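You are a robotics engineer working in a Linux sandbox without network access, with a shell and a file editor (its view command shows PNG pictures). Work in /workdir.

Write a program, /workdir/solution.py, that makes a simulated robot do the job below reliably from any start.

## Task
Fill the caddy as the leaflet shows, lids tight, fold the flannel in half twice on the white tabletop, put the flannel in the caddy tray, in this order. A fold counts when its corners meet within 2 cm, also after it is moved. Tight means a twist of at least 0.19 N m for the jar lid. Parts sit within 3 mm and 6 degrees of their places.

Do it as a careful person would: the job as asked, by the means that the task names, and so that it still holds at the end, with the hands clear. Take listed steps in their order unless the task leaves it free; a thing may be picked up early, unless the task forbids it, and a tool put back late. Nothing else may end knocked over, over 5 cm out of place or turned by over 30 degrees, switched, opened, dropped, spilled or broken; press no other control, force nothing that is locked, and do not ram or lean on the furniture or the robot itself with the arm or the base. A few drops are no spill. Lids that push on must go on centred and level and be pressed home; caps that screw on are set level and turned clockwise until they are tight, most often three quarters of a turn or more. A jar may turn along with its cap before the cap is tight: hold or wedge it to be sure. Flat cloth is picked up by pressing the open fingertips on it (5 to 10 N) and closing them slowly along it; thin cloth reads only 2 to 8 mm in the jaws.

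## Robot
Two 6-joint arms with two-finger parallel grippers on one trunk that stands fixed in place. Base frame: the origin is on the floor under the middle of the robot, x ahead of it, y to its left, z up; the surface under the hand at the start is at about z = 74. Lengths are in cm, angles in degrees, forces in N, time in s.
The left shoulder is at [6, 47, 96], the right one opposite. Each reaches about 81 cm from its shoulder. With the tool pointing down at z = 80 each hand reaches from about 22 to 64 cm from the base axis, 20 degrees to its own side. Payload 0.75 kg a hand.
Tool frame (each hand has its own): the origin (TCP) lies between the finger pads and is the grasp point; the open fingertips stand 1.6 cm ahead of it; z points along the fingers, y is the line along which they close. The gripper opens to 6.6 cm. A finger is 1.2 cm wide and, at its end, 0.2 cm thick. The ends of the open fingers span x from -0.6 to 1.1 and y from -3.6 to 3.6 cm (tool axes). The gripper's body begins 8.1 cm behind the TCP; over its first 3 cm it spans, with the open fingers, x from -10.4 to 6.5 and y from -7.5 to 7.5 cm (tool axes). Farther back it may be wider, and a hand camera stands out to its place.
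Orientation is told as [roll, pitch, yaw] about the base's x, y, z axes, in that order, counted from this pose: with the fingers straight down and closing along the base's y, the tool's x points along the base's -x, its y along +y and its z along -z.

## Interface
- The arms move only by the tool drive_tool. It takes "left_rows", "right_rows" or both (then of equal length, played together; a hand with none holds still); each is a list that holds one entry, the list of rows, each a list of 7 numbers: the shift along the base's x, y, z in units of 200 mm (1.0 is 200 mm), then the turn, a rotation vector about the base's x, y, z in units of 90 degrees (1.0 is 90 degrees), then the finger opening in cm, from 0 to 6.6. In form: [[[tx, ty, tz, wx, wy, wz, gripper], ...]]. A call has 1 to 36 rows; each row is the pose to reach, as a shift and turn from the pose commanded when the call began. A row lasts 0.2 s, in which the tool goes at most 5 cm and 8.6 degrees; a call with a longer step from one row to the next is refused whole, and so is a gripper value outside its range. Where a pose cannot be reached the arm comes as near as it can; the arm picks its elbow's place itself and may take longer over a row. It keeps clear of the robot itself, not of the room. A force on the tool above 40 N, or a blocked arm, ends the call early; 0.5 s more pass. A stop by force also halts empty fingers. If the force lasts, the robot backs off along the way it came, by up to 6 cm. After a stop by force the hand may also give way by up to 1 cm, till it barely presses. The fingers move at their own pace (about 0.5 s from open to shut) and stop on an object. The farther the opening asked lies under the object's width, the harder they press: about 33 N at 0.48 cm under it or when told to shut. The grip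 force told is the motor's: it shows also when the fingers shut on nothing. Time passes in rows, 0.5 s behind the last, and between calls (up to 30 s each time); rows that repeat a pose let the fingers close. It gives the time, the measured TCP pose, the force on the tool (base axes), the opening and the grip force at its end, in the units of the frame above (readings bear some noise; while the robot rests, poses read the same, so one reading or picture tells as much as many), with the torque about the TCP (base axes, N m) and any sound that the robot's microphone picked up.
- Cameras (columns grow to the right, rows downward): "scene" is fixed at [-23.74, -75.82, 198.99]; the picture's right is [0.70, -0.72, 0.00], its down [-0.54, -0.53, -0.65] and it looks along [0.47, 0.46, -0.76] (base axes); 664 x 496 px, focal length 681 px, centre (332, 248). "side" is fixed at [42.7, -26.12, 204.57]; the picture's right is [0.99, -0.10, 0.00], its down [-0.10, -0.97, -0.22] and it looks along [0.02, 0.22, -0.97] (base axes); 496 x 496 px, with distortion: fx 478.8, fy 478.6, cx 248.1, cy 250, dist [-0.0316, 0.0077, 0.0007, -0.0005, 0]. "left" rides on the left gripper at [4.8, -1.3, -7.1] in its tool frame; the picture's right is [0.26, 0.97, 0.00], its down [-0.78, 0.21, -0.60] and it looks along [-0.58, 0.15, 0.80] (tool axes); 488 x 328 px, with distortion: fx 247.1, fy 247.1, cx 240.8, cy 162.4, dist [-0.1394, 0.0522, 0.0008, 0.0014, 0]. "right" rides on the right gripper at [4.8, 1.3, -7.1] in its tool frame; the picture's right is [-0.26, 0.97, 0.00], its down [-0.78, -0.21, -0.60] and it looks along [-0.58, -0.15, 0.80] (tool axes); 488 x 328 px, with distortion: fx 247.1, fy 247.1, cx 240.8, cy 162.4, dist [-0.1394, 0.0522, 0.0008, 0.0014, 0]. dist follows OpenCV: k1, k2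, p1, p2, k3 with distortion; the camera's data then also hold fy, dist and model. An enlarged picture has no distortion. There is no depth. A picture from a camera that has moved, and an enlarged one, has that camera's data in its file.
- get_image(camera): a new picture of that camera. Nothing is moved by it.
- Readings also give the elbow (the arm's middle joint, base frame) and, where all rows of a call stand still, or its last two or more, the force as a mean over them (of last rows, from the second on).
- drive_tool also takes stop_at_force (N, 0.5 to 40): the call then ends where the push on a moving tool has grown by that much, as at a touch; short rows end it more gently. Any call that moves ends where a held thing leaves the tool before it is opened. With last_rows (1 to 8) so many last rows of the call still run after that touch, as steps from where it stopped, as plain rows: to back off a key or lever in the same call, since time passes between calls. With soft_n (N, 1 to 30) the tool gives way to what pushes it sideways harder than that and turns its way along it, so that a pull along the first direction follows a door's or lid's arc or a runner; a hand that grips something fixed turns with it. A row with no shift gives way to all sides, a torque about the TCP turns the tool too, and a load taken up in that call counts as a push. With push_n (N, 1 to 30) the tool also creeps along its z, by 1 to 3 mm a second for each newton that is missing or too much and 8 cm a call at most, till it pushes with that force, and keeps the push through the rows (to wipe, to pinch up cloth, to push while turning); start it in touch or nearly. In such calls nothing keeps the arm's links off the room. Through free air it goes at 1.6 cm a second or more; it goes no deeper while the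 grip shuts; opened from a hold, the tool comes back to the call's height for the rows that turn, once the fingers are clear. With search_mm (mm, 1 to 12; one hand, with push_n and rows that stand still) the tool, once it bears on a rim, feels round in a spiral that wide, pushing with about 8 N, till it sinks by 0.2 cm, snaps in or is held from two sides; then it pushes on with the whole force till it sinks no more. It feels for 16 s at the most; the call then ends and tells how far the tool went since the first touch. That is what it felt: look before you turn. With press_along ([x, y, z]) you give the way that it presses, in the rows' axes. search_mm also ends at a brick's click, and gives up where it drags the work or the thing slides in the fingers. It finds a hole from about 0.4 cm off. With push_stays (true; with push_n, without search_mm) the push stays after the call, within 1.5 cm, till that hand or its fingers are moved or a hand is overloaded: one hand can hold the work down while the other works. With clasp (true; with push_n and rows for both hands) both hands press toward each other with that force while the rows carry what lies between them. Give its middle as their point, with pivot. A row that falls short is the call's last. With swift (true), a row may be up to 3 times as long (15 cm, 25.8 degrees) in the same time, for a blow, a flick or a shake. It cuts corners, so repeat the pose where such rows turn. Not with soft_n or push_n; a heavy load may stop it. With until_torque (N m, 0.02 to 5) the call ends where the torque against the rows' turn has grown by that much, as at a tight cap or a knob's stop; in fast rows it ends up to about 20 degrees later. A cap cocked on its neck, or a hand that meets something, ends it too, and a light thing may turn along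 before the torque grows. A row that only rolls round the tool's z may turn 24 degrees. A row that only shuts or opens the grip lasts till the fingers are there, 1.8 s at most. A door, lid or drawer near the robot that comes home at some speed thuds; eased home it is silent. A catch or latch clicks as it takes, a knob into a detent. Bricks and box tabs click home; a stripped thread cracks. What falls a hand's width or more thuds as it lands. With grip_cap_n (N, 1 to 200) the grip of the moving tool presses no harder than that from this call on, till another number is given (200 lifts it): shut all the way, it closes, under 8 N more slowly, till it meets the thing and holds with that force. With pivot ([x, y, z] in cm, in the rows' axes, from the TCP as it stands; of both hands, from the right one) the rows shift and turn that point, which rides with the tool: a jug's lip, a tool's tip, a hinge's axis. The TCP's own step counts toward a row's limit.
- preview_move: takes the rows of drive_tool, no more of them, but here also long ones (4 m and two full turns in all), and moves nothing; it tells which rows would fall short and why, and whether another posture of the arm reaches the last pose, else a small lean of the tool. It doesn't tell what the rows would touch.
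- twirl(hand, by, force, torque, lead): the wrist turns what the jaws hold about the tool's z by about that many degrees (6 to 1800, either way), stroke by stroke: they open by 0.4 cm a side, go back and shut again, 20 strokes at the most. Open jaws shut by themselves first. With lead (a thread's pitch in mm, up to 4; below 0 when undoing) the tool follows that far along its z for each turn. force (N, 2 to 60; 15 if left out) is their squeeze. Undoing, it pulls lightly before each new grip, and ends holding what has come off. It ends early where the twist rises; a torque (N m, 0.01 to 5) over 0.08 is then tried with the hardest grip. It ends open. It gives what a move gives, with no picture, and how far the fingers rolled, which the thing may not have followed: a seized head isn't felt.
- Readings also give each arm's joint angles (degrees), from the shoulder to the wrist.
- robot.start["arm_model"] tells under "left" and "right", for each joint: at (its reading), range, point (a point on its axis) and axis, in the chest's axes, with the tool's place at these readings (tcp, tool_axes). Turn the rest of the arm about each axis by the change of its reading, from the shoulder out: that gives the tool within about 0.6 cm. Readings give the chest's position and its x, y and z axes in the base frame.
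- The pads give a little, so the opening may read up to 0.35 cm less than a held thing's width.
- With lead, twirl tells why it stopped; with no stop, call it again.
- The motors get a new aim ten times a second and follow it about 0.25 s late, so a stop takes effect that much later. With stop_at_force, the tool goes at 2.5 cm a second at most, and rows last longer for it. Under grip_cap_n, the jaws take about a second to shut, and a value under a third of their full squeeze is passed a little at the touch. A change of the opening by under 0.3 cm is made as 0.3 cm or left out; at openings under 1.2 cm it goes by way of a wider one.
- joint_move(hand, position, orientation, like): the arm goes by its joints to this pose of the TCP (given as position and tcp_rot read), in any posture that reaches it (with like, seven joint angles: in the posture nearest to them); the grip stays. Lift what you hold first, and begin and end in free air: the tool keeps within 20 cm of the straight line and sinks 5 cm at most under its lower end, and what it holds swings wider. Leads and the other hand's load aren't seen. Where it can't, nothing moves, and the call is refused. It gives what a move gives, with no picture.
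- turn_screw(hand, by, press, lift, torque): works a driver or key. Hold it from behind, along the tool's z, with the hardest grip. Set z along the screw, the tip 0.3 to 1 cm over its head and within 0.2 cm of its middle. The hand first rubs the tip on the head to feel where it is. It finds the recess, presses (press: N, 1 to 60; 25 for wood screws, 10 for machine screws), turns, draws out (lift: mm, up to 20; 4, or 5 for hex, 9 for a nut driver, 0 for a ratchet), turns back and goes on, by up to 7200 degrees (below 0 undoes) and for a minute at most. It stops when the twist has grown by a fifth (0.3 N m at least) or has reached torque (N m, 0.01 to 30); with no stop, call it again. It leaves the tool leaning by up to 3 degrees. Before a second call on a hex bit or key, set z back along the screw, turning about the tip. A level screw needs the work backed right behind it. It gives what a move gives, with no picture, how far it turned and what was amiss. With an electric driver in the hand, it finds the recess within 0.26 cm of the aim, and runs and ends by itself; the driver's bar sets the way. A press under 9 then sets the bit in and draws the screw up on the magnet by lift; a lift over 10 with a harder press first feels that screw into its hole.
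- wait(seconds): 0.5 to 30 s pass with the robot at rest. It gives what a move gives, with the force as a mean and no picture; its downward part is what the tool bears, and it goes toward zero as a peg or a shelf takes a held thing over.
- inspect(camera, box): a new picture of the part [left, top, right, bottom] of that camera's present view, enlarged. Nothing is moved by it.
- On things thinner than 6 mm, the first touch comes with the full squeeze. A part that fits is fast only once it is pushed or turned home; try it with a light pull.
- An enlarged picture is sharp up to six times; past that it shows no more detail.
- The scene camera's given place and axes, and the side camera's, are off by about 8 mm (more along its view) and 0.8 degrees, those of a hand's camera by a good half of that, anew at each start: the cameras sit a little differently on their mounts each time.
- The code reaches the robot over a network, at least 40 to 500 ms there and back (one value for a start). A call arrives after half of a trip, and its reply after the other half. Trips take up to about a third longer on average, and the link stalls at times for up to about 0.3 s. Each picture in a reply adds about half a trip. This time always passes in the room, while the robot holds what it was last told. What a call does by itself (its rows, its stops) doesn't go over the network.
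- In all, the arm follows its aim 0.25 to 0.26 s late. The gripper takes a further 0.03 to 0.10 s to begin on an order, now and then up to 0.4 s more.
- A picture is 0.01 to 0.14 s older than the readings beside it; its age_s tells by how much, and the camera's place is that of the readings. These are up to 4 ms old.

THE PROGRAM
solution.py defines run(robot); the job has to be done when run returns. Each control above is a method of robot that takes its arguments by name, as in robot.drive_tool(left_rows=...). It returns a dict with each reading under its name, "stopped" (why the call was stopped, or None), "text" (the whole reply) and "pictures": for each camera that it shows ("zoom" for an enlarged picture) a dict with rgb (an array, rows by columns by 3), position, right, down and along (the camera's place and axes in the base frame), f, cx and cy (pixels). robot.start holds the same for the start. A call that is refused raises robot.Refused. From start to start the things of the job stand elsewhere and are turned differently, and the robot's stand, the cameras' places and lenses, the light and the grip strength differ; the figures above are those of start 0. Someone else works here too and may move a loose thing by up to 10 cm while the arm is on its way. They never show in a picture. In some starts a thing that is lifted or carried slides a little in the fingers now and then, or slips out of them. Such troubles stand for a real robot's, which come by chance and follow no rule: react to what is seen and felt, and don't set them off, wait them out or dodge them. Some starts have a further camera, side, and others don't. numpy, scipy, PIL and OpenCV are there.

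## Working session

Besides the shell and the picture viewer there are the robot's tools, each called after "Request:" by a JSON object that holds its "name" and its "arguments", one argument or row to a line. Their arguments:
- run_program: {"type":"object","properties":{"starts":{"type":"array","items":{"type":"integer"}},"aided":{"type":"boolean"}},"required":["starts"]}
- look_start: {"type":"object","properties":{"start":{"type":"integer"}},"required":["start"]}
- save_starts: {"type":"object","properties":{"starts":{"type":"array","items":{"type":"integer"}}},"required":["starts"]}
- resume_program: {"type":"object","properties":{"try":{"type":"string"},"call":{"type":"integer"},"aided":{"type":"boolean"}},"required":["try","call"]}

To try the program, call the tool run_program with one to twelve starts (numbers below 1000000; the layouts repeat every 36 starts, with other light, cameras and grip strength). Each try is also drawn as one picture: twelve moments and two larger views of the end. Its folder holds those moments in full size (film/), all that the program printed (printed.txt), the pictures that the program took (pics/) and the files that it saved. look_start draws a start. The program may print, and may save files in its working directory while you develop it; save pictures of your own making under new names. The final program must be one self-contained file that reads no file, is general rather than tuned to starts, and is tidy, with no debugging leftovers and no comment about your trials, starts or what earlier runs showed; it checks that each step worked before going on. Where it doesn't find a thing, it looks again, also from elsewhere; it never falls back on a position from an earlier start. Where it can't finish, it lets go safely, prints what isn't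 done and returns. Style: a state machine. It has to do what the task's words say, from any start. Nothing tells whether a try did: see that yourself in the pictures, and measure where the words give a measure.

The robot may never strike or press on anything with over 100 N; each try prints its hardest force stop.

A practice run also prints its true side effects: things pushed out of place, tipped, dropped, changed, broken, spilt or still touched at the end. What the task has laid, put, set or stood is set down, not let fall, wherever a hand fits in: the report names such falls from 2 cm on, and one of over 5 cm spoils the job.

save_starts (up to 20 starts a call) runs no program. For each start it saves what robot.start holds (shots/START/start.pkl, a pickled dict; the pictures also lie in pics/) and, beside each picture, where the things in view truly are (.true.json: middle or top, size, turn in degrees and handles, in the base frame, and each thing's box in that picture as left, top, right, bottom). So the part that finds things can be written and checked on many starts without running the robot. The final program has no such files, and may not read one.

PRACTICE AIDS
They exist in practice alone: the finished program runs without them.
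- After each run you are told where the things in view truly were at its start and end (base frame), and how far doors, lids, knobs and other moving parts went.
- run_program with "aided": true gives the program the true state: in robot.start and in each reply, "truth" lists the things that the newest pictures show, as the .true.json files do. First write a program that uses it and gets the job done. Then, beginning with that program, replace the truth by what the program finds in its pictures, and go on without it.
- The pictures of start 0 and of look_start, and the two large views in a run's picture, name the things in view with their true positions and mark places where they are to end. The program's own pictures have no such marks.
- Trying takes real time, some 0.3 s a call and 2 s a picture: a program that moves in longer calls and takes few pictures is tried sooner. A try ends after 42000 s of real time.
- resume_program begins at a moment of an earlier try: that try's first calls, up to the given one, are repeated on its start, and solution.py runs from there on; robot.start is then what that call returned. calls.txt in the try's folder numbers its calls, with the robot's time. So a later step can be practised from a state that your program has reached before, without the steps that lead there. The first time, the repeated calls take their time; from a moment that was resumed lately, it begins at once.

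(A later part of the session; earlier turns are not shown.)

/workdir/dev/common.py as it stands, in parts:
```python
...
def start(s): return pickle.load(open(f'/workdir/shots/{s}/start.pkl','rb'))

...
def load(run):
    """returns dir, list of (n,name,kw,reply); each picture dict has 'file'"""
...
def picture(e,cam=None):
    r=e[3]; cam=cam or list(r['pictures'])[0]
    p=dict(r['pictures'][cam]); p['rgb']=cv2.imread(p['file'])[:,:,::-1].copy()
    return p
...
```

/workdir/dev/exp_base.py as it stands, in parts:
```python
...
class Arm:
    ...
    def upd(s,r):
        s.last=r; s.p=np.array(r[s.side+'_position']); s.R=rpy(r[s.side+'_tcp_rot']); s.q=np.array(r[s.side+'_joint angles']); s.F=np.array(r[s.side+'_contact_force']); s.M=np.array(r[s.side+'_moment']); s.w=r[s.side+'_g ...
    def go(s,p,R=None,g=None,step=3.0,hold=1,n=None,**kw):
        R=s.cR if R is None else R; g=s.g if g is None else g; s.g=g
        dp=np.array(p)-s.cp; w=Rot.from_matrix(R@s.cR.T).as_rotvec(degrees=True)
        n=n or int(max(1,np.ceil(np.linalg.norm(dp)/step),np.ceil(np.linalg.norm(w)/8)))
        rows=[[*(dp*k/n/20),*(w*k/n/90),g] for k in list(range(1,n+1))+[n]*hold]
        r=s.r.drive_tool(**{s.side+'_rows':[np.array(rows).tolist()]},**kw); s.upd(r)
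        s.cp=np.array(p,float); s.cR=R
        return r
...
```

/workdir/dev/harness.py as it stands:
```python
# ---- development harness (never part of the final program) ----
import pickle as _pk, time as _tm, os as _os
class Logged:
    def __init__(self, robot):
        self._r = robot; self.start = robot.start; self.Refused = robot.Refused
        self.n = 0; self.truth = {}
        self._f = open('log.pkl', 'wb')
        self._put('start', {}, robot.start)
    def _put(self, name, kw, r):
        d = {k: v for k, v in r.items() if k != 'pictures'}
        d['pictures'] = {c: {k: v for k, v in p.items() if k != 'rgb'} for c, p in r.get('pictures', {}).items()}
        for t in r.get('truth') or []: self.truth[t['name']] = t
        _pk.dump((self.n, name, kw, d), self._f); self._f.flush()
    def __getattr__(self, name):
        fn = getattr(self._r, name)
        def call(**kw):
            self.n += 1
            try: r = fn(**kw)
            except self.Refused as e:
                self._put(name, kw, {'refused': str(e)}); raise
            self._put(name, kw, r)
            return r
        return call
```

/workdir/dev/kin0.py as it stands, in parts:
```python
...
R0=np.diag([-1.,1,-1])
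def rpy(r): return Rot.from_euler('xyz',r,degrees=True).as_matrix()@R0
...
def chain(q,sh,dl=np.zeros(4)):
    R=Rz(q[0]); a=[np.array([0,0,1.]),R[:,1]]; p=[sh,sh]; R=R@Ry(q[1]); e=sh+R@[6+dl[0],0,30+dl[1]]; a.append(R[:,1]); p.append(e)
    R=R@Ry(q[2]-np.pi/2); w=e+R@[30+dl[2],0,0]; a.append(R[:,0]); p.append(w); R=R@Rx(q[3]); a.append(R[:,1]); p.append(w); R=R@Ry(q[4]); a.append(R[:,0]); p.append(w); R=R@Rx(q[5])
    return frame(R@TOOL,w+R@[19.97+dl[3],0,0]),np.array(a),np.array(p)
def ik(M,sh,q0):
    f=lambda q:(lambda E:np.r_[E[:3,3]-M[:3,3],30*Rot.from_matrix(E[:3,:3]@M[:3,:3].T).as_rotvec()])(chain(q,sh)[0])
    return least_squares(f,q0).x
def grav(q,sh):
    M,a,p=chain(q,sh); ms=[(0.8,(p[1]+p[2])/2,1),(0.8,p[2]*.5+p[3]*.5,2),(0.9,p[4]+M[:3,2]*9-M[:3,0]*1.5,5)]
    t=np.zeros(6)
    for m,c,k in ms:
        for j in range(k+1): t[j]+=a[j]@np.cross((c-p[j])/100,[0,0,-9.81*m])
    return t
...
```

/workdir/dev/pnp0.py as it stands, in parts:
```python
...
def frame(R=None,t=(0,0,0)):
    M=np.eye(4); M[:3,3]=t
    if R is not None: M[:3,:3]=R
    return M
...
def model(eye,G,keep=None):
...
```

```bash
cd /workdir/dev; cat > t2.py <<'E'
from kin0 import *
np.set_printoptions(precision=2,suppress=True,linewidth=200)
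d,L=load('005_start0'); sh=np.array([6,-47,96.]); r=L[0][3]
C=frame(R0,r['right_position']); qp=None; qcp=None
for n,name,kw,r in L:
    if name!='drive_tool' or 'right_rows' not in kw: continue
    row=np.array(kw['right_rows'][0][-1]); C=frame(Rot.from_rotvec(row[3:6]*90,degrees=True).as_matrix()@C[:3,:3],C[:3,3]+row[:3]*20)
    M=frame(rpy(r['right_tcp_rot']),r['right_position']); qr=np.radians(np.delete(r['right_joint angles'],2)); q=ik(M,sh,qr); qc=ik(C,sh,qr)
    J=chain(q,sh); F=np.array(r['right_contact_force']); Mo=np.array(r['right_moment'])
    tau=np.array([J[1][j]@(np.cross((M[:3,3]-J[2][j])/100,F)+Mo) for j in range(6)])
    if qp is not None and (n<30 or 52<n<92): print(n,'dq',np.degrees(q-qp),'lag',np.degrees(qc-q),'tau',tau)
    qp=q
E
python3 t2.py | tr -s ' '
```

```text
5 dq [ 66.07 25.53 -7.99 10.34 -11.13 62.51] lag [-0.03 1.19 -0.09 0.07 -1.56 0. ] tau [ 0.33 0.34 2.25 -0.16 1.37 -0.05]
7 dq [ -4.85 6.68 -4.71 -2.62 -9.94 -45.12] lag [ 0.04 0.93 0.26 -0.02 -2.3 -0.1 ] tau [ 0.13 0.12 2.18 -0.14 1.61 -0.01]
9 dq [-1.87 0.01 -1.78 0.07 1.83 -1.49] lag [ 0.08 0.5 0.21 -0.24 -1.69 -0.07] tau [-0.15 0.82 2.43 -0.21 0.94 0.03]
11 dq [ 0.58 0.12 1.47 -0.02 -2.26 0.13] lag [ 0.34 0.91 0.91 -0. -2.22 0.19] tau [-0.41 -1.26 -1.04 -0.25 0.1 -0.04]
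13 dq [ 11.66 17.31 -22.01 -24.47 18.25 -18.95] lag [ 0.14 0.34 0.38 -0.79 -1.4 0.51] tau [-0.48 0.2 2.58 0.31 1.52 0.01]
15 dq [ 1.3 -16.53 15.57 12.81 3.46 56.2 ] lag [ 0.39 -0.7 0.93 0.01 -1.44 0.8 ] tau [ 0.02 0.15 -2.55 -0.21 -1.53 -0.05]
17 dq [ 4.37 7.49 -11.26 10.93 -4.4 51.89] lag [ 0.07 0.53 0.17 0.17 -1.38 0.15] tau [ 0.35 0.57 2.95 -0.15 1.99 -0.06]
19 dq [-5.11 0.72 -5.86 2.64 3.5 24.3 ] lag [-0.21 0.09 0.69 0.58 -1.23 0.1 ] tau [ 0.58 0.65 2.18 -0.05 1.16 -0.04]
21 dq [ 1.84 -0.19 -0.04 0.29 0.34 2.18] lag [-0.04 -1.23 1.22 0.43 -0.94 0.06] tau [-0.27 0.32 -2.81 0.02 -2.42 -0.04]
23 dq [ 0.01 0.44 1.64 0.09 -2.93 -0.48] lag [-0.22 0.35 0.97 0.45 -1.33 -0.29] tau [ 0.17 -1.09 -0.89 0.09 0.14 0.01]
25 dq [ 2.58 0.98 13.02 -13.47 -9.92 -52.95] lag [ 0.25 0.49 0.82 -0.38 -1.66 0.33] tau [-0.46 -0.22 0.22 -0.07 0.22 0.08]
27 dq [ -7.9 2.77 -6.31 -8.36 10.81 -56.16] lag [ 0.12 0.43 0.24 -0.81 -1.19 0.62] tau [0.06 0.48 2.1 0.45 1. 0.05]
29 dq [ -4. 6.16 -8.72 5.44 -3.27 -54.67] lag [-0.19 0.24 0.19 -0.13 -1.75 0.16] tau [-0.21 0.57 2.74 -0.09 1.94 -0.03]
53 dq [-0. 0.03 -0.07 -0. 0.03 -0. ] lag [ 0.08 0.15 0.3 0.03 -0.88 0.39] tau [ 0.24 0.36 2.11 0.03 1.08 -0.05]
55 dq [-0.02 0.05 -0.09 0.14 0.07 -0.06] lag [ 0.1 0.1 0.39 -0.11 -0.95 0.45] tau [ 0.14 0.46 2.12 -0.03 1.29 0.02]
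57 dq [-0. -0.04 0.06 0.09 -0.07 -0.02] lag [ 0.1 0.14 0.33 -0.19 -0.88 0.47] tau [-0.2 -0.41 0.3 -0.24 0.53 -0.02]
59 dq [ 0.03 0.01 0.01 0.02 -0.02 0.12] lag [ 0.08 0.13 0.32 -0.21 -0.87 0.35] tau [-0.1 0.08 0.45 -0.17 0.38 0. ]
61 dq [ 0.09 0.02 -0.04 -0.17 0.12 0.13] lag [-0.01 0.11 0.36 -0.04 -0.99 0.23] tau [-0.15 0.35 2.38 0.04 1.25 -0.01]
63 dq [-0.03 0.06 -0.19 0.07 0.08 -0.15] lag [-0.13 0.35 0.13 -0.13 -0.94 0.23] tau [-0.02 0.75 2.47 -0.05 1.16 0.02]
64 dq [-0.17 0.34 -0.63 0.03 0.16 -0.07] lag [-0.11 0.31 0.33 -0.18 -0.97 0.16] tau [-0.2 0.47 2.44 -0.19 1.21 -0. ]
65 dq [-0.15 0.37 -0.45 -0.02 0.08 -0.14] lag [-0.1 0.25 0.34 -0.17 -0.92 0.16] tau [ 0.34 0.06 2.37 0.11 1.38 -0.01]
66 dq [-0.16 0.15 -0.4 -0.02 0.25 -0.16] lag [-0.08 0.4 0.3 -0.17 -1.03 0.18] tau [0.13 0.92 2.92 0.02 1.33 0.03]
67 dq [-0.19 0.29 -0.42 0.07 0.08 -0.21] lag [-0.03 0.42 0.28 -0.25 -0.98 0.25] tau [0.11 0.62 2.72 0.05 1.35 0.03]
68 dq [-0.12 0.24 -0.28 -0.01 0.05 -0.12] lag [-0.06 0.48 0.12 -0.26 -0.88 0.22] tau [-0.03 0.52 2.77 -0.04 1.42 0. ]
69 dq [ 0.02 0.08 -0.13 -0.03 0.18 0.02] lag [ 0.07 0.1 0.69 -0.2 -1.2 0.34] tau [ 0.06 0.19 0.93 -0.02 0.31 0.01]
70 dq [-0.02 -0.02 0.18 0.05 -0.07 -0.03] lag [ 0.23 -0.19 0.95 -0.24 -1.27 0.52] tau [-0.12 -0.55 -2.15 -0.09 -1.25 0. ]
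71 dq [ 0.04 -0.05 0.45 -0. -0.04 0.12] lag [ 0.34 -0.44 0.94 -0.22 -1.37 0.54] tau [ 0.03 0.05 -1.78 -0.06 -1.08 -0.02]
72 dq [ 0.16 0.08 0.52 0.02 -0.02 0.12] lag [ 0.32 -0.82 0.85 -0.22 -1.48 0.55] tau [-0.54 -0.16 -3.17 -0.38 -1.91 -0.01]
73 dq [ 0.08 -0.26 0.51 -0.04 -0.34 0.09] lag [ 0.39 -0.87 0.78 -0.16 -1.27 0.6 ] tau [-0.25 -0.12 -2.96 -0.25 -1.76 -0.03]
74 dq [ 0.18 -0.33 0.38 0.02 -0.05 0.17] lag [ 0.36 -0.84 0.83 -0.17 -1.35 0.58] tau [-0.05 -0.18 -2.91 -0.1 -1.68 -0.03]
75 dq [ 0.2 -0.3 0.33 0.01 -0.03 0.1 ] lag [ 0.31 -0.84 0.93 -0.16 -1.45 0.63] tau [ 0.17 -0.26 -2.97 -0.02 -1.68 -0.04]
76 dq [ 0.05 -0.34 0.43 0.02 -0.09 0.15] lag [ 0.41 -0.79 0.92 -0.17 -1.49 0.62] tau [-0.16 0.23 -2.92 -0.13 -1.93 -0.03]
77 dq [ 0.08 0.07 -0.46 -0.04 -0.05 0.02] lag [ 0.27 -0.08 0.27 -0.14 -1.11 0.55] tau [-0.09 1.21 2.18 -0.14 0.68 -0.02]
78 dq [ 0.19 0.02 -0.28 0.06 0.13 0.19] lag [ 0.31 0.09 0.28 -0.17 -1.15 0.6 ] tau [ 0.02 0.76 2. -0.1 0.73 -0.01]
79 dq [ 0.23 -0.03 -0.15 0.01 -0.05 0.23] lag [ 0.33 0.3 0.16 -0.15 -1.02 0.59] tau [ 0.04 0.72 2.28 -0.14 1.06 -0.07]
80 dq [ 0.21 0.14 -0.42 -0.01 0.06 0.12] lag [ 0.35 0.36 0.3 -0.12 -0.99 0.7 ] tau [-0.25 0.61 2.6 -0.23 1.26 -0.04]
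81 dq [ 0.17 0.16 -0.17 0.03 0.01 0.26] lag [ 0.42 0.39 0.2 -0.12 -0.91 0.66] tau [-0.17 0.63 2.75 -0.24 1.33 -0.07]
82 dq [ 0.35 0.04 -0.23 0.04 0.18 0.34] lag [ 0.3 0.53 0.15 -0.14 -1.01 0.55] tau [-0.06 0.79 2.88 -0.16 1.35 -0.06]
83 dq [-0.02 0.05 -0.01 -0. -0.04 -0.01] lag [ 0.08 0.29 0.43 -0.16 -1.05 0.34] tau [ 0.21 0.1 1.36 -0.03 0.84 -0.03]
84 dq [-0.1 0.06 -0.08 0.04 0.1 -0.11] lag [-0.06 0.04 0.79 -0.23 -1.24 0.22] tau [-0.05 -0.18 0.55 -0.09 0.42 0.02]
85 dq [-0.32 -0.02 0.14 0.02 -0.03 -0.33] lag [ 0.02 -0.12 0.92 -0.27 -1.29 0.32] tau [ 0.31 -0.64 -1.48 0.15 -0.59 -0.01]
86 dq [-0.19 -0.01 0.08 -0.11 -0.02 -0.17] lag [-0.02 -0.3 1.11 -0.19 -1.36 0.25] tau [ 0.27 -0.24 -1.46 0.16 -0.86 0.02]
87 dq [-0.27 -0.01 0.41 0.09 -0.01 -0.32] lag [ 0.01 -0.48 0.96 -0.31 -1.43 0.34] tau [-0.05 -0.13 -2.2 0.02 -1.21 0.02]
88 dq [-0.23 -0.02 0.24 -0.06 -0.09 -0.22] lag [-0. -0.64 0.99 -0.27 -1.43 0.33] tau [ 0.25 -0.01 -2.24 0.15 -1.32 0.04]
89 dq [-0.24 -0.07 0.41 0.03 -0.26 -0.15] lag [-0.01 -0.76 0.84 -0.34 -1.25 0.24] tau [ 0.1 -0.07 -2.64 0.07 -1.57 0.01]
90 dq [-0.2 -0. 0.15 -0.01 0.08 -0.21] lag [-0.05 -0.94 0.95 -0.35 -1.4 0.22] tau [-0.14 0.15 -3.05 0.01 -1.97 0.02]
91 dq [ 0.06 -0.02 0.01 0.01 0.01 0.06] lag [ 0.38 -0.68 0.19 -0.31 -0.91 0.63] tau [-0.03 1.28 0.17 0.03 -0.72 0. ]
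```

```bash
cd /workdir
cat > src/10_geometry.py <<'E'
# ---------------------------------------------------------------- geometry

UP = np.array([0.0, 0.0, 1.0])
HAND_DOWN = np.diag([-1.0, 1.0, -1.0])


def frame(rotation=None, origin=(0.0, 0.0, 0.0)):
    pose = np.eye(4)
    pose[:3, 3] = origin
    if rotation is not None:
        pose[:3, :3] = rotation
    return pose


def turn(vector):
    """Rotation matrix of a rotation vector in radians."""
    return cv2.Rodrigues(np.asarray(vector, float))[0]


def turn_of(rotation):
    return Rotation.from_matrix(rotation).as_rotvec()


def rot_x(angle):
    c, s = math.cos(angle), math.sin(angle)
    return np.array([[1, 0, 0], [0, c, -s], [0, s, c]])


def rot_y(angle):
    c, s = math.cos(angle), math.sin(angle)
    return np.array([[c, 0, s], [0, 1, 0], [-s, 0, c]])


def rot_z(angle):
    c, s = math.cos(angle), math.sin(angle)
    return np.array([[c, -s, 0], [s, c, 0], [0, 0, 1]])


def nudge(step):
    """Pose made of a shift (cm) and a rotation vector (degrees)."""
    return frame(turn(np.radians(step[3:6])), step[:3])


def shifted(pose, by):
    return frame(pose[:3, :3], pose[:3, 3] + by)


def inverse(pose):
    return frame(pose[:3, :3].T, -pose[:3, :3].T @ pose[:3, 3])


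def carry(pose, points):
    return np.asarray(points, float) @ pose[:3, :3].T + pose[:3, 3]


def length(vector):
    return np.linalg.norm(vector, axis=-1)


def unit(vector):
    return vector / np.maximum(length(vector), 1e-9)[..., None]


def heading(vector):
    return math.atan2(vector[1], vector[0])


def toward(angle):
    return np.array([math.cos(angle), math.sin(angle), 0.0])


def at_height(point, z):
    return np.array([point[0], point[1], z], float)


def wrap(angle):
    return (angle + math.pi) % (2 * math.pi) - math.pi


def angle_between(a, b):
    return math.degrees(math.acos(np.clip(np.dot(unit(a), unit(b)), -1, 1)))


def swing(a, b):
    """Rotation vector of the shortest turn from direction a to direction b."""
    return unit(np.cross(a, b)) * math.radians(angle_between(a, b))


def hand_rotation(yaw, lean=0.0, lean_heading=None):
    """Fingers down, turned by yaw, then tipped by lean toward lean_heading."""
    way = toward(yaw if lean_heading is None else lean_heading)
    return turn(np.cross(way, UP) * lean) @ rot_z(yaw) @ HAND_DOWN
E
cat > src/15_kinematics.py <<'E'
class Kinematics:
    """A six-joint arm: waist, shoulder, elbow and a roll-pitch-roll wrist."""

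    FLANGE = np.array([[0.0, 0.0, 1.0], [0.0, 1.0, 0.0], [-1.0, 0.0, 0.0]])

    def __init__(self, model, chest):
        points = np.array(model["point"])
        self.shoulder = points[1] + chest
        upper = points[3] - points[1]
        self.upper = length(upper)
        self.bend = math.atan2(length(upper[:2]), upper[2]) - math.radians(model["at"][1])
        self.fore = length(points[5] - points[3])
        self.hand = length(np.array(model["tcp"]) - points[5])
        limits = np.radians(np.delete(model["range"], 2, axis=0))
        self.low, self.high = limits[:, 0], limits[:, 1]

    def chain(self, q):
        """The tool's pose, the joints' axes and a point on each axis."""
        waist = rot_z(q[0])
        elbow = self.shoulder + waist @ rot_y(q[1] + self.bend)[:, 2] * self.upper
        forearm = waist @ rot_y(q[1] + q[2] - math.pi / 2)
        wrist = elbow + forearm[:, 0] * self.fore
        hand = forearm @ rot_x(q[3]) @ rot_y(q[4])
        pose = frame(hand @ rot_x(q[5]) @ self.FLANGE, wrist + hand[:, 0] * self.hand)
        axes = np.array([UP, waist[:, 1], waist[:, 1], forearm[:, 0], hand[:, 1], hand[:, 0]])
        return pose, axes, np.array([self.shoulder, self.shoulder, elbow, wrist, wrist, wrist])

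    def forward(self, q):
        return self.chain(q)[0]

    def backward(self, pose):
        """Elbow-up joint angles; a pose out of reach gives a stretched arm."""
        wrist = pose[:3, 3] - pose[:3, 2] * self.hand - self.shoulder
        span = min(length(wrist), self.upper + self.fore - 1e-6)
        rise = math.atan2(length(wrist[:2]), wrist[2])
        a, b = self.upper, self.fore
        at_shoulder = math.acos(np.clip((a * a + span * span - b * b) / (2 * a * span), -1, 1))
        at_elbow = math.acos(np.clip((span * span - a * a - b * b) / (2 * a * b), -1, 1))
        q = [heading(wrist), rise - at_shoulder - self.bend, at_elbow + self.bend]
        w = (rot_z(q[0]) @ rot_y(q[1] + q[2] - math.pi / 2)).T @ pose[:3, :3] @ self.FLANGE.T
        return np.array(q + [math.atan2(w[1, 0], -w[2, 0]), math.acos(np.clip(w[0, 0], -1, 1)),
                             math.atan2(w[0, 1], w[0, 2])])

    def torques(self, q, force, point=None):
        """Joint torques (N m) from a force (N) at a point of the hand."""
        pose, axes, pivots = self.chain(q)
        point = pose[:3, 3] if point is None else point
        return (axes * np.cross((point - pivots) / 100, force)).sum(1)
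E
cat > src/00_head.py <<'E'
"""Fill the care caddy, fold the flannel twice and lay it in the caddy's tray."""

import math

import cv2
import numpy as np
from scipy.optimize import least_squares
from scipy.spatial.transform import Rotation

TABLE_Z = 74.0
E
cat > dev/exp3.py <<'E'
def box_of(pic,P,half):
    d=np.array(P)-pic['position']; z=d@pic['along']; u=pic['cx']+pic['f']*(d@pic['right'])/z; v=pic['cy']+pic['f']*(d@pic['down'])/z
    r=half*pic['f']/z; H,W=pic['rgb'].shape[:2]
    return [int(max(0,u-r)),int(max(0,v-r)),int(min(W,u+r)),int(min(H,v+r))]
def run(robot):
    robot=Logged(robot); T=robot.truth; rng=np.random.default_rng(1)
    c=np.array(T['caddy']['centre'])
    arms={s:Arm(robot,s) for s in ('left','right')}
    for side in ('left','right'):
        A=arms[side]; K=Kinematics(robot.start['arm_model'][side],np.array(robot.start['chest position']))
        sg=1 if side=='left' else -1
        if side=='left': arms['right'].go([22,-62,102],rot_z(-.7)@R0)
        else: arms['left'].go([30,40,104],R0)
        p=[38,25*sg,100]; r=robot.joint_move(hand=side,position=p,orientation=[0,0,0]); A.upd(r); A.cp=np.array(p,float); A.cR=R0
        pic=robot.start['pictures'][side]; mount=inverse(frame(rpy(robot.start[side+'_tcp_rot']),robot.start[side+'_position']))@frame(np.stack([pic['right'],pic['down'],pic['along']],1),pic['position'])
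        k=0
        while k<22:
            p=np.array([rng.uniform(24,56),rng.uniform(-8,40) if sg>0 else rng.uniform(-45,5),rng.uniform(88,104)])
            if sg<0 and p[0]>48: p[2]=max(p[2],95)
            yaw=heading(c-p)+rng.uniform(-.6,.6); R=hand_rotation(yaw,rng.uniform(-.15,.6),rng.uniform(-.7,.7)+heading(p-K.shoulder))
            M=frame(R,p); q=K.backward(M); cam=M@mount; v=carry(inverse(cam),c)
            if np.degrees(q[2])<25 or abs(q[5])>2.6 or abs(q[3])>1.1 or q[4]<.5 or q[4]>2.05 or v[2]<15 or abs(v[0]/v[2])>.5 or not -.45<v[1]/v[2]<-.05: continue
            if abs(wrap(q[5]-K.backward(frame(A.cR,A.cp))[5]))>2.4: continue
            k+=1
            A.go(p,R,step=4); pic=robot.get_image(camera=side)['pictures'][side]
            if v[2]>35: robot.inspect(camera=side,box=box_of(pic,c,22))
            for j in range(3):
                s=rng.choice([-1,1],6); q=q+s*np.radians([1.2,2.2,1.8,1.2,1.5,1.2]); M=K.forward(q); A.go(M[:3,3],M[:3,:3],n=3,hold=1)
E
cat src/00_head.py src/10_geometry.py src/15_kinematics.py dev/harness.py dev/exp_base.py dev/exp3.py > solution.py
```

```text
(no output)
```

Request:
{"name": "run_program", "arguments": {
  "starts": [1,7,16],
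  "aided": true
}}

```text
start 1: the program ran to its end; ended at 333 s after 254 calls; force stops 0; side effects: none; picture: runs/007_start1/film.png
truly, at the start (base frame, cm): caddy middle [43.7, -30.3, 75.5], turned -100.0 degrees; soaking jar middle [26.3, 8.3, 76.8], turned -168.0 degrees; ring sieve middle [51.5, 47.1, 76.3], turned -28.0 degrees; silver wash bottle middle [37.1, 20.5, 78.5], turned -27.0 degrees; eye loupe middle [29.1, 29.6, 76.2], turned 163.0 degrees; ring brush middle [50.3, 30.3, 78.5], turned -105.0 degrees; jar lid middle [42.0, 34.7, 74.7], turned 83.0 degrees; bottle cap middle [27.8, 22.9, 75.0], turned -66.0 degrees; flannel middle [48.2, 4.5, 74.2], its own corners [[31.9, 17.2, 74.1], [34.9, -11.2, 74.3], [64.5, -8.3, 74.1], [61.6, 20.2, 74.1]], 96% lying open; white tabletop top [56.2, 7.5, 74.0], turned -90.0 degrees; caddy tray top [48.2, -31.1, 74.8], turned -100.0 degrees
truly, at the end (base frame, cm): caddy middle [43.7, -30.3, 75.5], turned -100.0 degrees; soaking jar middle [26.3, 8.3, 76.8], turned -168.0 degrees; ring sieve middle [51.5, 47.1, 76.3], turned -28.0 degrees; silver wash bottle middle [37.1, 20.5, 78.5], turned -27.0 degrees; eye loupe middle [29.1, 29.6, 76.2], turned 163.0 degrees; ring brush middle [50.3, 30.3, 78.5], turned -105.0 degrees; jar lid middle [42.0, 34.7, 74.7], turned 83.0 degrees; bottle cap middle [27.8, 22.9, 75.0], turned -66.0 degrees; flannel middle [48.2, 4.5, 74.2], its own corners [[31.9, 17.2, 74.1], [34.9, -11.2, 74.3], [64.5, -8.3, 74.1], [61.6, 20.2, 74.1]], 96% lying open; white tabletop top [56.2, 7.5, 74.0], turned -90.0 degrees; caddy tray top [48.2, -31.1, 74.8], turned -100.0 degrees; leaflet middle [76.4, -0.4, 87.3], turned -94.0 degrees

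start 7: the program ran to its end; ended at 298 s after 255 calls; force stops 0; side effects: none; picture: runs/007_start7/film.png
truly, at the start (base frame, cm): caddy middle [45.3, -28.9, 75.5], turned -8.0 degrees; soaking jar middle [57.2, 28.4, 76.8], turned -20.0 degrees; ring sieve middle [40.3, 46.4, 76.3], turned 124.0 degrees; silver wash bottle middle [48.5, 54.2, 78.5], turned 147.0 degrees; eye loupe middle [35.8, 21.9, 76.2], turned -58.0 degrees; ring brush middle [29.2, 34.6, 78.5], turned -107.0 degrees; jar lid middle [43.2, 29.1, 74.7], turned 175.0 degrees; bottle cap middle [31.4, 28.0, 75.0], turned 62.0 degrees; flannel middle [49.9, 5.5, 74.2], its own corners [[34.3, 19.0, 74.1], [35.9, -9.5, 74.3], [65.5, -8.1, 74.1], [64.0, 20.5, 74.1]], 96% lying open; white tabletop top [56.2, 7.5, 74.0], turned -90.0 degrees; caddy tray top [45.9, -24.3, 74.8], turned -8.0 degrees
truly, at the end (base frame, cm): caddy middle [45.3, -28.9, 75.5], turned -8.0 degrees; soaking jar middle [57.2, 28.4, 76.8], turned -20.0 degrees; ring sieve middle [40.3, 46.4, 76.3], turned 124.0 degrees; silver wash bottle middle [48.5, 54.2, 78.5], turned 147.0 degrees; eye loupe middle [35.8, 21.9, 76.2], turned -58.0 degrees; ring brush middle [29.2, 34.6, 78.5], turned -107.0 degrees; jar lid middle [43.2, 29.1, 74.7], turned 175.0 degrees; bottle cap middle [31.4, 28.0, 75.0], turned 62.0 degrees; flannel middle [49.9, 5.5, 74.2], its own corners [[34.3, 19.0, 74.1], [35.9, -9.5, 74.3], [65.5, -8.1, 74.1], [64.0, 20.5, 74.1]], 96% lying open; white tabletop top [56.2, 7.5, 74.0], turned -90.0 degrees; caddy tray top [45.9, -24.3, 74.8], turned -8.0 degrees

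start 16: the program ran to its end; ended at 301 s after 253 calls; force stops 0; side effects: none; picture: runs/007_start16/film.png
truly, at the start (base frame, cm): caddy middle [51.3, -32.4, 75.5], turned -94.0 degrees; soaking jar middle [38.0, 27.4, 76.8], turned -116.0 degrees; ring sieve middle [43.7, 44.2, 76.3], turned -139.0 degrees; silver wash bottle middle [29.2, 22.9, 78.5], turned -161.0 degrees; eye loupe middle [49.2, 34.4, 76.2], turned -169.0 degrees; ring brush middle [33.6, 37.5, 78.5], turned -94.0 degrees; jar lid middle [28.6, 29.8, 74.7], turned 79.0 degrees; bottle cap middle [33.9, 53.4, 75.0], turned 145.0 degrees; flannel middle [48.2, 4.5, 74.2], its own corners [[31.9, 17.2, 74.1], [34.9, -11.2, 74.3], [64.5, -8.3, 74.1], [61.6, 20.2, 74.1]], 96% lying open; white tabletop top [56.2, 7.5, 74.0], turned -90.0 degrees; caddy tray top [55.9, -32.8, 74.8], turned -94.0 degrees
truly, at the end (base frame, cm): caddy middle [51.3, -32.4, 75.5], turned -94.0 degrees; soaking jar middle [38.0, 27.4, 76.8], turned -116.0 degrees; ring sieve middle [43.7, 44.2, 76.3], turned -139.0 degrees; silver wash bottle middle [29.2, 22.9, 78.5], turned -161.0 degrees; eye loupe middle [49.2, 34.4, 76.2], turned -169.0 degrees; ring brush middle [33.6, 37.5, 78.5], turned -94.0 degrees; jar lid middle [28.6, 29.8, 74.7], turned 79.0 degrees; bottle cap middle [33.9, 53.4, 75.0], turned 145.0 degrees; flannel middle [48.2, 4.5, 74.2], its own corners [[31.9, 17.2, 74.1], [34.9, -11.2, 74.3], [64.5, -8.3, 74.1], [61.6, 20.2, 74.1]], 96% lying open; white tabletop top [56.2, 7.5, 74.0], turned -90.0 degrees; caddy tray top [55.9, -32.8, 74.8], turned -94.0 degrees; leaflet middle [78.1, -8.0, 87.3], turned -90.0 degrees
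```

```bash
cd /workdir/dev; cat > t3.py <<'E'
from kin0 import *
import kin0
ns={}; exec(''.join(open('/workdir/src/'+f).read() for f in('00_head.py','10_geometry.py','15_kinematics.py')),ns)
np.set_printoptions(precision=2,suppress=True,linewidth=200)
for run in ('007_start1','007_start7','007_start16'):
  d,L=load(run); S=L[0][3]
  for side in ('left','right'):
    K=ns['Kinematics'](S['arm_model'][side],np.array(S['chest position'])); C=None; D=[]; qcp=None
    for n,name,kw,r in L:
        if name=='joint_move':
            C=frame(R0,kw['position']) if kw['hand']==side else None; continue
        if C is None or name!='drive_tool' or side+'_rows' not in kw: continue
        if r['stopped']: print(r['stopped'])
        row=np.array(kw[side+'_rows'][0][-1]); C=frame(Rot.from_rotvec(row[3:6]*90,degrees=True).as_matrix()@C[:3,:3],C[:3,3]+row[:3]*20)
        M=frame(rpy(r[side+'_tcp_rot']),r[side+'_position']); q=K.backward(M); qc=K.backward(C)
        Mx,a,p=K.chain(q); F=np.array(r[side+'_contact_force']); Mo=np.array(r[side+'_moment'])
        tw=K.torques(q,F,p[3]); tt=K.torques(q,F)
        if len(kw[side+'_rows'][0])==4 and qcp is not None and abs(np.degrees(qc-qcp)[1])>2.19 and abs(np.degrees(qc-qcp)[1])<2.21: D.append((q,np.degrees(qc-q),np.sign(qc-qcp),grav(q,K.shoulder),tw,tt,a@Mo,np.degrees(q)-np.delete(r[side+'_joint angles'],2)*(np.array([-1,1,1,-1,1,-1]) if side=='left' else 1)))
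        qcp=qc
    q,lag,s,g,tw,tt,mo,dq=[np.array(x) for x in zip(*D)]
    print(run,side,len(D),dq.mean(0))
    for j in range(6):
        A=np.c_[np.ones(len(q)),s[:,j],g[:,j],s[:,j]*abs(g[:,j])]; x=np.linalg.lstsq(A,lag[:,j],rcond=None)[0]; x2=np.linalg.lstsq(A[:,:3],lag[:,j],rcond=None)[0]
        B=np.c_[np.ones(len(q)),lag[:,j]-x2[0]-x2[2]*g[:,j]]; y=np.linalg.lstsq(B,tw[:,j] if j<3 else mo[:,j],rcond=None)[0]
        if run!='007_start16': print('  ',j,x,round((A@x-lag[:,j]).std(),3),'|',x2,round((A[:,:3]@x2-lag[:,j]).std(),3),'g',g[:,j].min().round(2),g[:,j].max().round(2),'k',y,round((B@y-(tw[:,j] if j<3 else mo[:,j])).std(),2))
E
python3 t3.py | tr -s ' '
```

```text
007_start1 left 66 [-0. -0.05 0.09 -0.01 -0.08 -0.04]
 0 [0.02 0.13 0. 0. ] 0.106 | [0.02 0.13 0. ] 0.106 g 0.0 0.0 k [-0. -0.34] 0.29
 1 [ 0.08 0.21 -0.15 0.08] 0.205 | [ 0.25 0.88 -0.17] 0.23 g 4.05 9.73 k [ 0.7 -2.19] 0.66
 2 [ 0.95 1.51 -0.36 -0.3 ] 0.402 | [ 0.75 0.27 -0.31] 0.403 g 3.8 4.38 k [ 0.23 -0.85] 0.77
 3 [-0.01 0.15 -0.47 0.01] 0.156 | [-0.01 0.15 -0.46] 0.156 g -0.27 0.37 k [ 0. -0.27] 0.07
 4 [ 0.04 0.1 -0.41 0.2 ] 0.277 | [ 0.03 0.17 -0.41] 0.278 g 0.07 0.56 k [-0.02 -0.29] 0.2
 5 [ 0.02 0.17 0.49 -3.3 ] 0.189 | [0.02 0.1 1.02] 0.196 g -0.06 0.05 k [-0. -0.02] 0.05
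007_start1 right 66 [ 0.02 -0.74 1.51 0.06 -0.73 0.27]
 0 [-1.92 0.29 0. 0. ] 10.274 | [-1.92 0.29 0. ] 10.274 g 0.0 0.0 k [ 0.03 -0. ] 0.28
 1 [27.39 -5.68 -8.44 1.07] 18.406 | [27.85 1.87 -8.51] 18.549 g 1.92 9.44 k [ 0.88 -0. ] 1.7
 2 [232.06 71. -48.64 -18.48] 39.138 | [199.76 2.02 -39.92] 39.277 g 3.3 4.11 k [ 0.3 -0. ] 0.91
 3 [ 7.21 4.06 22.93 -21.95] 7.813 | [ 7.28 1.55 22.77] 7.951 g -0.26 0.22 k [ 0.01 -0. ] 0.08
 4 [-24.98 -4.61 50.22 42.6 ] 16.539 | [-25.1 0.44 49.15] 16.846 g -0.16 0.39 k [-0.02 -0. ] 0.23
 5 [ 60.9 29.89 3764.91 -1581.97] 93.743 | [ 63.14 4.2 3642.24] 95.221 g -0.03 0.05 k [0.01 0. ] 0.05
007_start7 left 66 [ 0.01 -0.02 -0.02 -0.02 -0.01 -0.03]
 0 [-0.03 0.14 0. 0. ] 0.107 | [-0.03 0.14 0. ] 0.107 g 0.0 0.0 k [ 0.03 -0.34] 0.24
 1 [-0.18 0.13 -0.12 0.09] 0.186 | [-0.13 0.87 -0.12] 0.236 g 3.71 9.75 k [ 0.69 -2.22] 0.55
 2 [-0.29 0.34 -0.06 0.01] 0.386 | [-0.28 0.4 -0.07] 0.386 g 3.79 4.37 k [ 0.2 -1.12] 0.94
 3 [ 0. 0.15 -0.47 -0.06] 0.179 | [ 0. 0.15 -0.47] 0.18 g -0.28 0.32 k [-0. -0.18] 0.06
 4 [ 0.37 0.1 -1.06 0.17] 0.281 | [ 0.36 0.16 -1.03] 0.282 g 0.06 0.56 k [-0. -0.11] 0.17
 5 [-0.04 0.22 1.44 -1.25] 0.19 | [-0.04 0.19 1.61] 0.191 g -0.05 0.05 k [-0. -0.01] 0.04
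007_start7 right 66 [-0.01 -0.01 -0.02 0. 0.01 0.04]
 0 [0.03 0.11 0. 0. ] 0.144 | [0.03 0.11 0. ] 0.144 g 0.0 0.0 k [-0.01 -0.47] 0.19
 1 [-0.01 0.19 -0.14 0.08] 0.149 | [ 0.01 0.54 -0.15] 0.223 g 0.77 8.21 k [ 0.5 -2.24] 0.47
 2 [-0.55 -0.19 0.02 0.16] 0.182 | [-0.65 0.4 0.05] 0.186 g 3.21 4.2 k [ 0.17 -2.25] 0.54
 3 [ 0.01 0.14 -0.34 0.14] 0.147 | [ 0.02 0.15 -0.33] 0.147 g -0.35 0.26 k [-0.01 -0.21] 0.06
 4 [-0.01 0.2 -0.3 -0.11] 0.174 | [-0.01 0.18 -0.29] 0.175 g -0.16 0.43 k [-0.01 -0.58] 0.15
 5 [ 0.03 0.08 -1.59 2.71] 0.232 | [ 0.03 0.12 -1.1 ] 0.233 g -0.03 0.04 k [-0.01 -0.03] 0.04
007_start16 left 66 [-0.01 -0.04 0.06 -0. -0.07 -0.05]
007_start16 right 66 [ 0. -0.02 0.03 -0.02 -0.02 0.06]
```

```bash
cd /workdir/dev; python3 -c "import matplotlib; print(matplotlib.__version__)"; python3 - <<'E'
s=open('t3.py').read()
s=s[:s.index("    print(run,side,len(D)")]+'''
    if run=='007_start7':
        for i in range(0,30): print(side[0],np.degrees(q[i,1:5]).round(),s[i].astype(int),lag[i])
'''
exec(s)
E
python3 - <<'E'
import sys; sys.path.insert(0,'/workdir/dev')
from common import *
d,L=load('007_start1')
for n,name,kw,r in L:
    if name=='joint_move': print(kw,[l for l in r['text'].split('\n') if kw['hand'] in l and ('joint' in l or 'posi' in l)], r['stopped'])
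E
```

```text
l [46. 38. 11. 85.] [-1 -1  1  1  1 -1] [-0.26 -1.99 -0.74  0.47  0.71 -0.39]
l [44. 37. 13. 87.] [-1 -1 -1  1  1  1] [-0.18 -2.36 -0.62  0.08 -0.11  0.31]
l [44. 39. 12. 85.] [-1  1  1 -1 -1  1] [-0.12 -0.1  -1.42  0.17  0.58  0.26]
l [ 20.  76. -11.  56.] [ 1  1 -1 -1  1 -1] [ 0.01 -0.33 -0.82 -0.13 -0.14 -0.35]
l [ 20.  74. -10.  55.] [ 1 -1 -1  1 -1  1] [-0.04 -1.97 -0.8   0.27 -0.51 -0.21]
l [ 18.  72. -11.  57.] [ 1 -1 -1 -1  1  1] [ 0.06 -1.98 -0.88 -0.13 -0.36 -0.11]
l [ -8. 119. -21.  54.] [-1  1  1  1  1 -1] [ 0.05 -0.17  0.08 -0.17  0.08  0.45]
l [ -9. 118. -22.  52.] [ 1 -1 -1 -1 -1  1] [ 0.18 -1.17 -1.12 -0.2  -0.13 -0.06]
l [-11. 119. -23.  53.] [-1 -1  1 -1  1 -1] [ 0.01 -0.99 -0.23 -0.42  0.3   0.02]
l [11. 97. -7. 50.] [-1  1  1  1  1 -1] [-0.39 -0.44  0.3   0.36 -0.28 -0.5 ]
l [10. 99. -6. 48.] [ 1 -1  1  1 -1 -1] [ 0.13 -1.68  0.02  0.22 -0.13 -0.45]
l [  8. 101.  -7.  50.] [-1 -1  1 -1  1 -1] [-0.34 -1.42 -0.37  0.33  0.28 -0.56]
l [36. 65.  3. 65.] [ 1  1  1  1 -1  1] [ 0.17  0.13 -0.73  0.04  0.35  0.05]
l [38. 64.  4. 67.] [ 1  1 -1  1  1 -1] [-0.01 -0.16 -1.25  0.19  0.33 -0.29]
l [40. 65.  3. 66.] [ 1  1  1 -1 -1  1] [ 0.07 -0.3  -0.06 -0.04 -0.22 -0.09]
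l [18. 98.  7. 39.] [1 1 1 1 1 1] [ 0.07 -0.42  0.05 -0.04  0.18  0.24]
l [17. 97.  8. 40.] [ 1 -1 -1  1  1  1] [ 0.17 -1.88 -0.89  0.16 -0.03  0.23]
l [15. 95. 10. 39.] [-1 -1 -1  1 -1 -1] [-0.11 -1.71 -0.97 -0.21 -0.36  0.12]
l [46. 31.  7. 93.] [ 1  1 -1  1  1 -1] [-0.08 -0.15 -1.04  0.26  0.51 -0.29]
l [48. 32.  8. 92.] [-1  1  1  1 -1 -1] [-0.19 -0.43 -0.04  0.12  0.11 -0.07]
l [48. 31.  7. 91.] [-1 -1 -1 -1 -1  1] [-0.36 -2.34 -0.46 -0.01 -0.13  0.1 ]
l [36. 54. 14. 73.] [-1  1 -1  1 -1  1] [-0.22 -0.26 -1.05  0.31  0.01  0.2 ]
l [36. 51. 13. 73.] [ 1 -1 -1 -1 -1 -1] [ 0.2  -2.49  0.27  0.   -0.99 -0.16]
l [33. 53. 11. 73.] [ 1 -1  1 -1  1  1] [ 0.05 -2.15  0.04  0.24  0.09 -0.02]
l [ 32.  71. -14.  56.] [ 1  1 -1 -1  1  1] [ 0.23 -0.29 -0.91 -0.34  0.03  0.25]
l [ 34.  72. -16.  57.] [-1  1  1 -1  1 -1] [-0.44 -0.23 -0.12  0.09 -0.04 -0.34]
l [ 34.  74. -15.  58.] [ 1 -1  1  1  1 -1] [ 0.1  -1.99 -0.3   0.14  0.32 -0.41]
l [34. 54. -1. 76.] [-1  1 -1 -1  1  1] [-0.25 -0.27 -0.82 -0.    0.03  0.04]
l [36. 52. -2. 78.] [-1  1 -1 -1  1  1] [-0.13 -0.22 -1.29 -0.25  0.34  0.11]
l [38. 54. -3. 79.] [ 1  1  1 -1  1  1] [ 0.3  -0.18 -0.71 -0.11  0.39  0.24]
r [13. 95. -2. 80.] [ 1 -1  1 -1  1 -1] [ 0.14 -1.48 -0.18 -0.22  0.4  -0.33]
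r [14. 93. -3. 79.] [-1  1 -1 -1 -1 -1] [-0.18 -0.41 -0.65 -0.1  -0.32 -0.  ]
r [13. 94. -5. 78.] [-1 -1  1 -1 -1 -1] [-0.17 -1.75  0.19 -0.09 -0.42 -0.06]
r [-10. 105.  -1.  82.] [ 1 -1 -1 -1  1 -1] [ 0.17 -1.01 -1.12 -0.22  0.28 -0.2 ]
r [ -9. 106.  -1.  84.] [-1  1  1  1  1  1] [-0.12 -0.05 -0.2   0.25  0.2   0.23]
r [ -6. 105.  -1.  82.] [ 1  1 -1 -1 -1  1] [ 0.37 -0.16 -1.08 -0.26  0.13  0.31]
r [ 6. 93.  4. 80.] [ 1 -1  1  1  1 -1] [ 0.07 -1.59  0.05  0.37  0.1  -0.17]
r [ 7. 95.  4. 79.] [-1  1  1 -1 -1  1] [-0.06 -0.36  0.29 -0.   -0.37  0.09]
r [ 6. 94.  2. 77.] [ 1 -1 -1 -1 -1  1] [ 0.25 -1.57 -0.74 -0.06 -0.22  0.25]
r [ -1. 106.   8.  68.] [-1  1  1  1  1  1] [ 0.   -0.24 -0.1   0.14  0.1   0.19]
r [ -2. 108.   9.  67.] [-1 -1  1  1 -1  1] [-0.19 -1.32 -0.09  0.25 -0.11  0.19]
r [ -4. 110.  11.  65.] [ 1 -1  1  1 -1  1] [ 0.2  -1.26  0.05  0.25 -0.47  0.14]
r [-25. 147. -17.  45.] [-1 -1 -1 -1  1  1] [-0.09 -1.03 -0.52 -0.01 -0.04 -0.17]
r [-24. 146. -16.  47.] [ 1  1 -1  1  1  1] [ 0.28  0.09 -0.94 -0.11  0.28  0.24]
r [-21. 144. -15.  48.] [ 1  1 -1  1  1  1] [ 0.25  0.03 -0.87 -0.08  0.27  0.26]
r [-28. 139.  10.  52.] [-1  1  1 -1 -1  1] [-0.06 -0.05  0.21 -0.05 -0.56  0.25]
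r [-29. 138.  11.  53.] [-1 -1 -1  1  1 -1] [ 0.09 -0.82 -0.82  0.08  0.01  0.09]
r [-31. 136.  12.  51.] [-1 -1 -1  1 -1 -1] [-0.18 -0.72 -0.95  0.18 -0.19 -0.25]
r [26. 72.  0. 86.] [-1 -1 -1 -1  1  1] [-0.13 -1.72 -1.17 -0.3   0.34  0.  ]
r [27. 71. -1. 85.] [-1  1 -1 -1 -1 -1] [-0.17 -0.02 -1.36 -0.13  0.03 -0.24]
r [26. 69. -3. 86.] [-1 -1 -1 -1  1 -1] [-0.21 -1.8  -1.25  0.14  0.37 -0.37]
r [ -7. 106.  -3.  78.] [ 1  1 -1  1  1  1] [ 0.08 -0.26 -0.57  0.21 -0.29 -0.1 ]
r [ -8. 105.  -4.  80.] [ 1 -1 -1 -1  1  1] [ 0.42 -1.25 -0.8  -0.34  0.14  0.25]
r [-10. 106.  -3.  79.] [ 1 -1  1  1 -1 -1] [-0.07 -1.04 -0.04  0.11 -0.38 -0.31]
r [-20. 116.   2.  76.] [ 1 -1  1  1  1  1] [-0.19 -0.9  -0.02  0.51  0.08 -0.05]
r [-23. 118.   4.  77.] [-1 -1  1  1  1 -1] [-0.26 -0.96  0.08  0.31 -0.   -0.31]
r [-21. 117.   5.  79.] [ 1  1 -1  1  1  1] [-0.01  0.04 -1.    0.31  0.16 -0.06]
r [ -1. 123.   5.  45.] [ 1  1  1  1 -1  1] [-0.21  0.18 -0.28  0.33 -0.01 -0.41]
r [  1. 122.   4.  44.] [ 1  1 -1 -1 -1 -1] [ 0.22  0.09 -1.   -0.13 -0.07  0.14]
r [  0. 120.   3.  45.] [-1 -1 -1 -1  1 -1] [-0.16 -1.09 -0.85 -0.07 -0.12 -0.09]
{'hand': 'left', 'position': [38, 25, 100], 'orientation': [0, 0, 0]} ['left_position: [37.95, 24.97, 99.34]', 'left_joint angles: [34.6, 7.4, 0.0, 93.5, 0.1, 80.3, 34.4]'] None
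{'hand': 'right', 'position': [38, -25, 100], 'orientation': [0, 0, 0]} ['right_position: [37.66, -25.28, 99.41]', 'right_joint angles: [34.4, 6.6, 0.0, 94.5, 0.2, 80.1, 34.2]'] NoneTraceback (most recent call last):
  File "<string>", line 1, in <module>
    import matplotlib; print(matplotlib.__version__)
    ^^^^^^^^^^^^^^^^^
ModuleNotFoundError: No module named 'matplotlib'
```

```bash
cd /workdir/dev; python3 - <<'E' | tr -s ' '
s=open('t3.py').read()
s=s[:s.index("    print(run,side,len(D)")]+'''
    if run=='007_start1' and side=='right': continue
    m=-np.array([0,.14,.11,.42,.4,0])*g+s*(np.array([.14,.19,.1,.15,.18,.16])+np.array([0,.08,.08,0,0,0])*abs(g))
    E=[]
    for i in range(len(q)):
        A=K.forward(q[i]+np.radians(m[i])); B=K.forward(q[i]+np.radians(lag[i])); Z=Rz(-q[i,0])
        E.append(np.r_[Z@(B[:3,3]-A[:3,3]),Z@Rot.from_matrix(B[:3,:3]@A[:3,:3].T).as_rotvec(degrees=True)])
    E=np.array(E); print(run,side,'mean',E.mean(0),'std',E.std(0),'within-triple std',(E.reshape(-1,3,6).std(1,ddof=1)**2).mean(0)**.5)
'''
exec(s)
E
```

```text
007_start1 left mean [ 0.01 0.01 0.04 -0.01 -0.03 -0.03] std [0.09 0.08 0.16 0.12 0.21 0.13] within-triple std [0.09 0.07 0.13 0.14 0.19 0.15]
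007_start7 left mean [-0.01 -0.04 0.06 -0.01 0.01 -0. ] std [0.07 0.07 0.11 0.13 0.2 0.13] within-triple std [0.06 0.07 0.11 0.13 0.18 0.13]
007_start7 right mean [ 0.02 0.02 0.04 0.02 -0.06 0.01] std [0.06 0.05 0.06 0.11 0.12 0.14] within-triple std [0.04 0.05 0.05 0.11 0.11 0.13]
007_start16 left mean [-0.01 0.01 0.09 -0. -0.04 -0.03] std [0.09 0.09 0.11 0.14 0.17 0.12] within-triple std [0.08 0.08 0.1 0.13 0.17 0.12]
007_start16 right mean [ 0. 0.04 0.05 0.03 -0.09 0. ] std [0.08 0.07 0.09 0.11 0.17 0.15] within-triple std [0.07 0.07 0.08 0.11 0.17 0.15]
```

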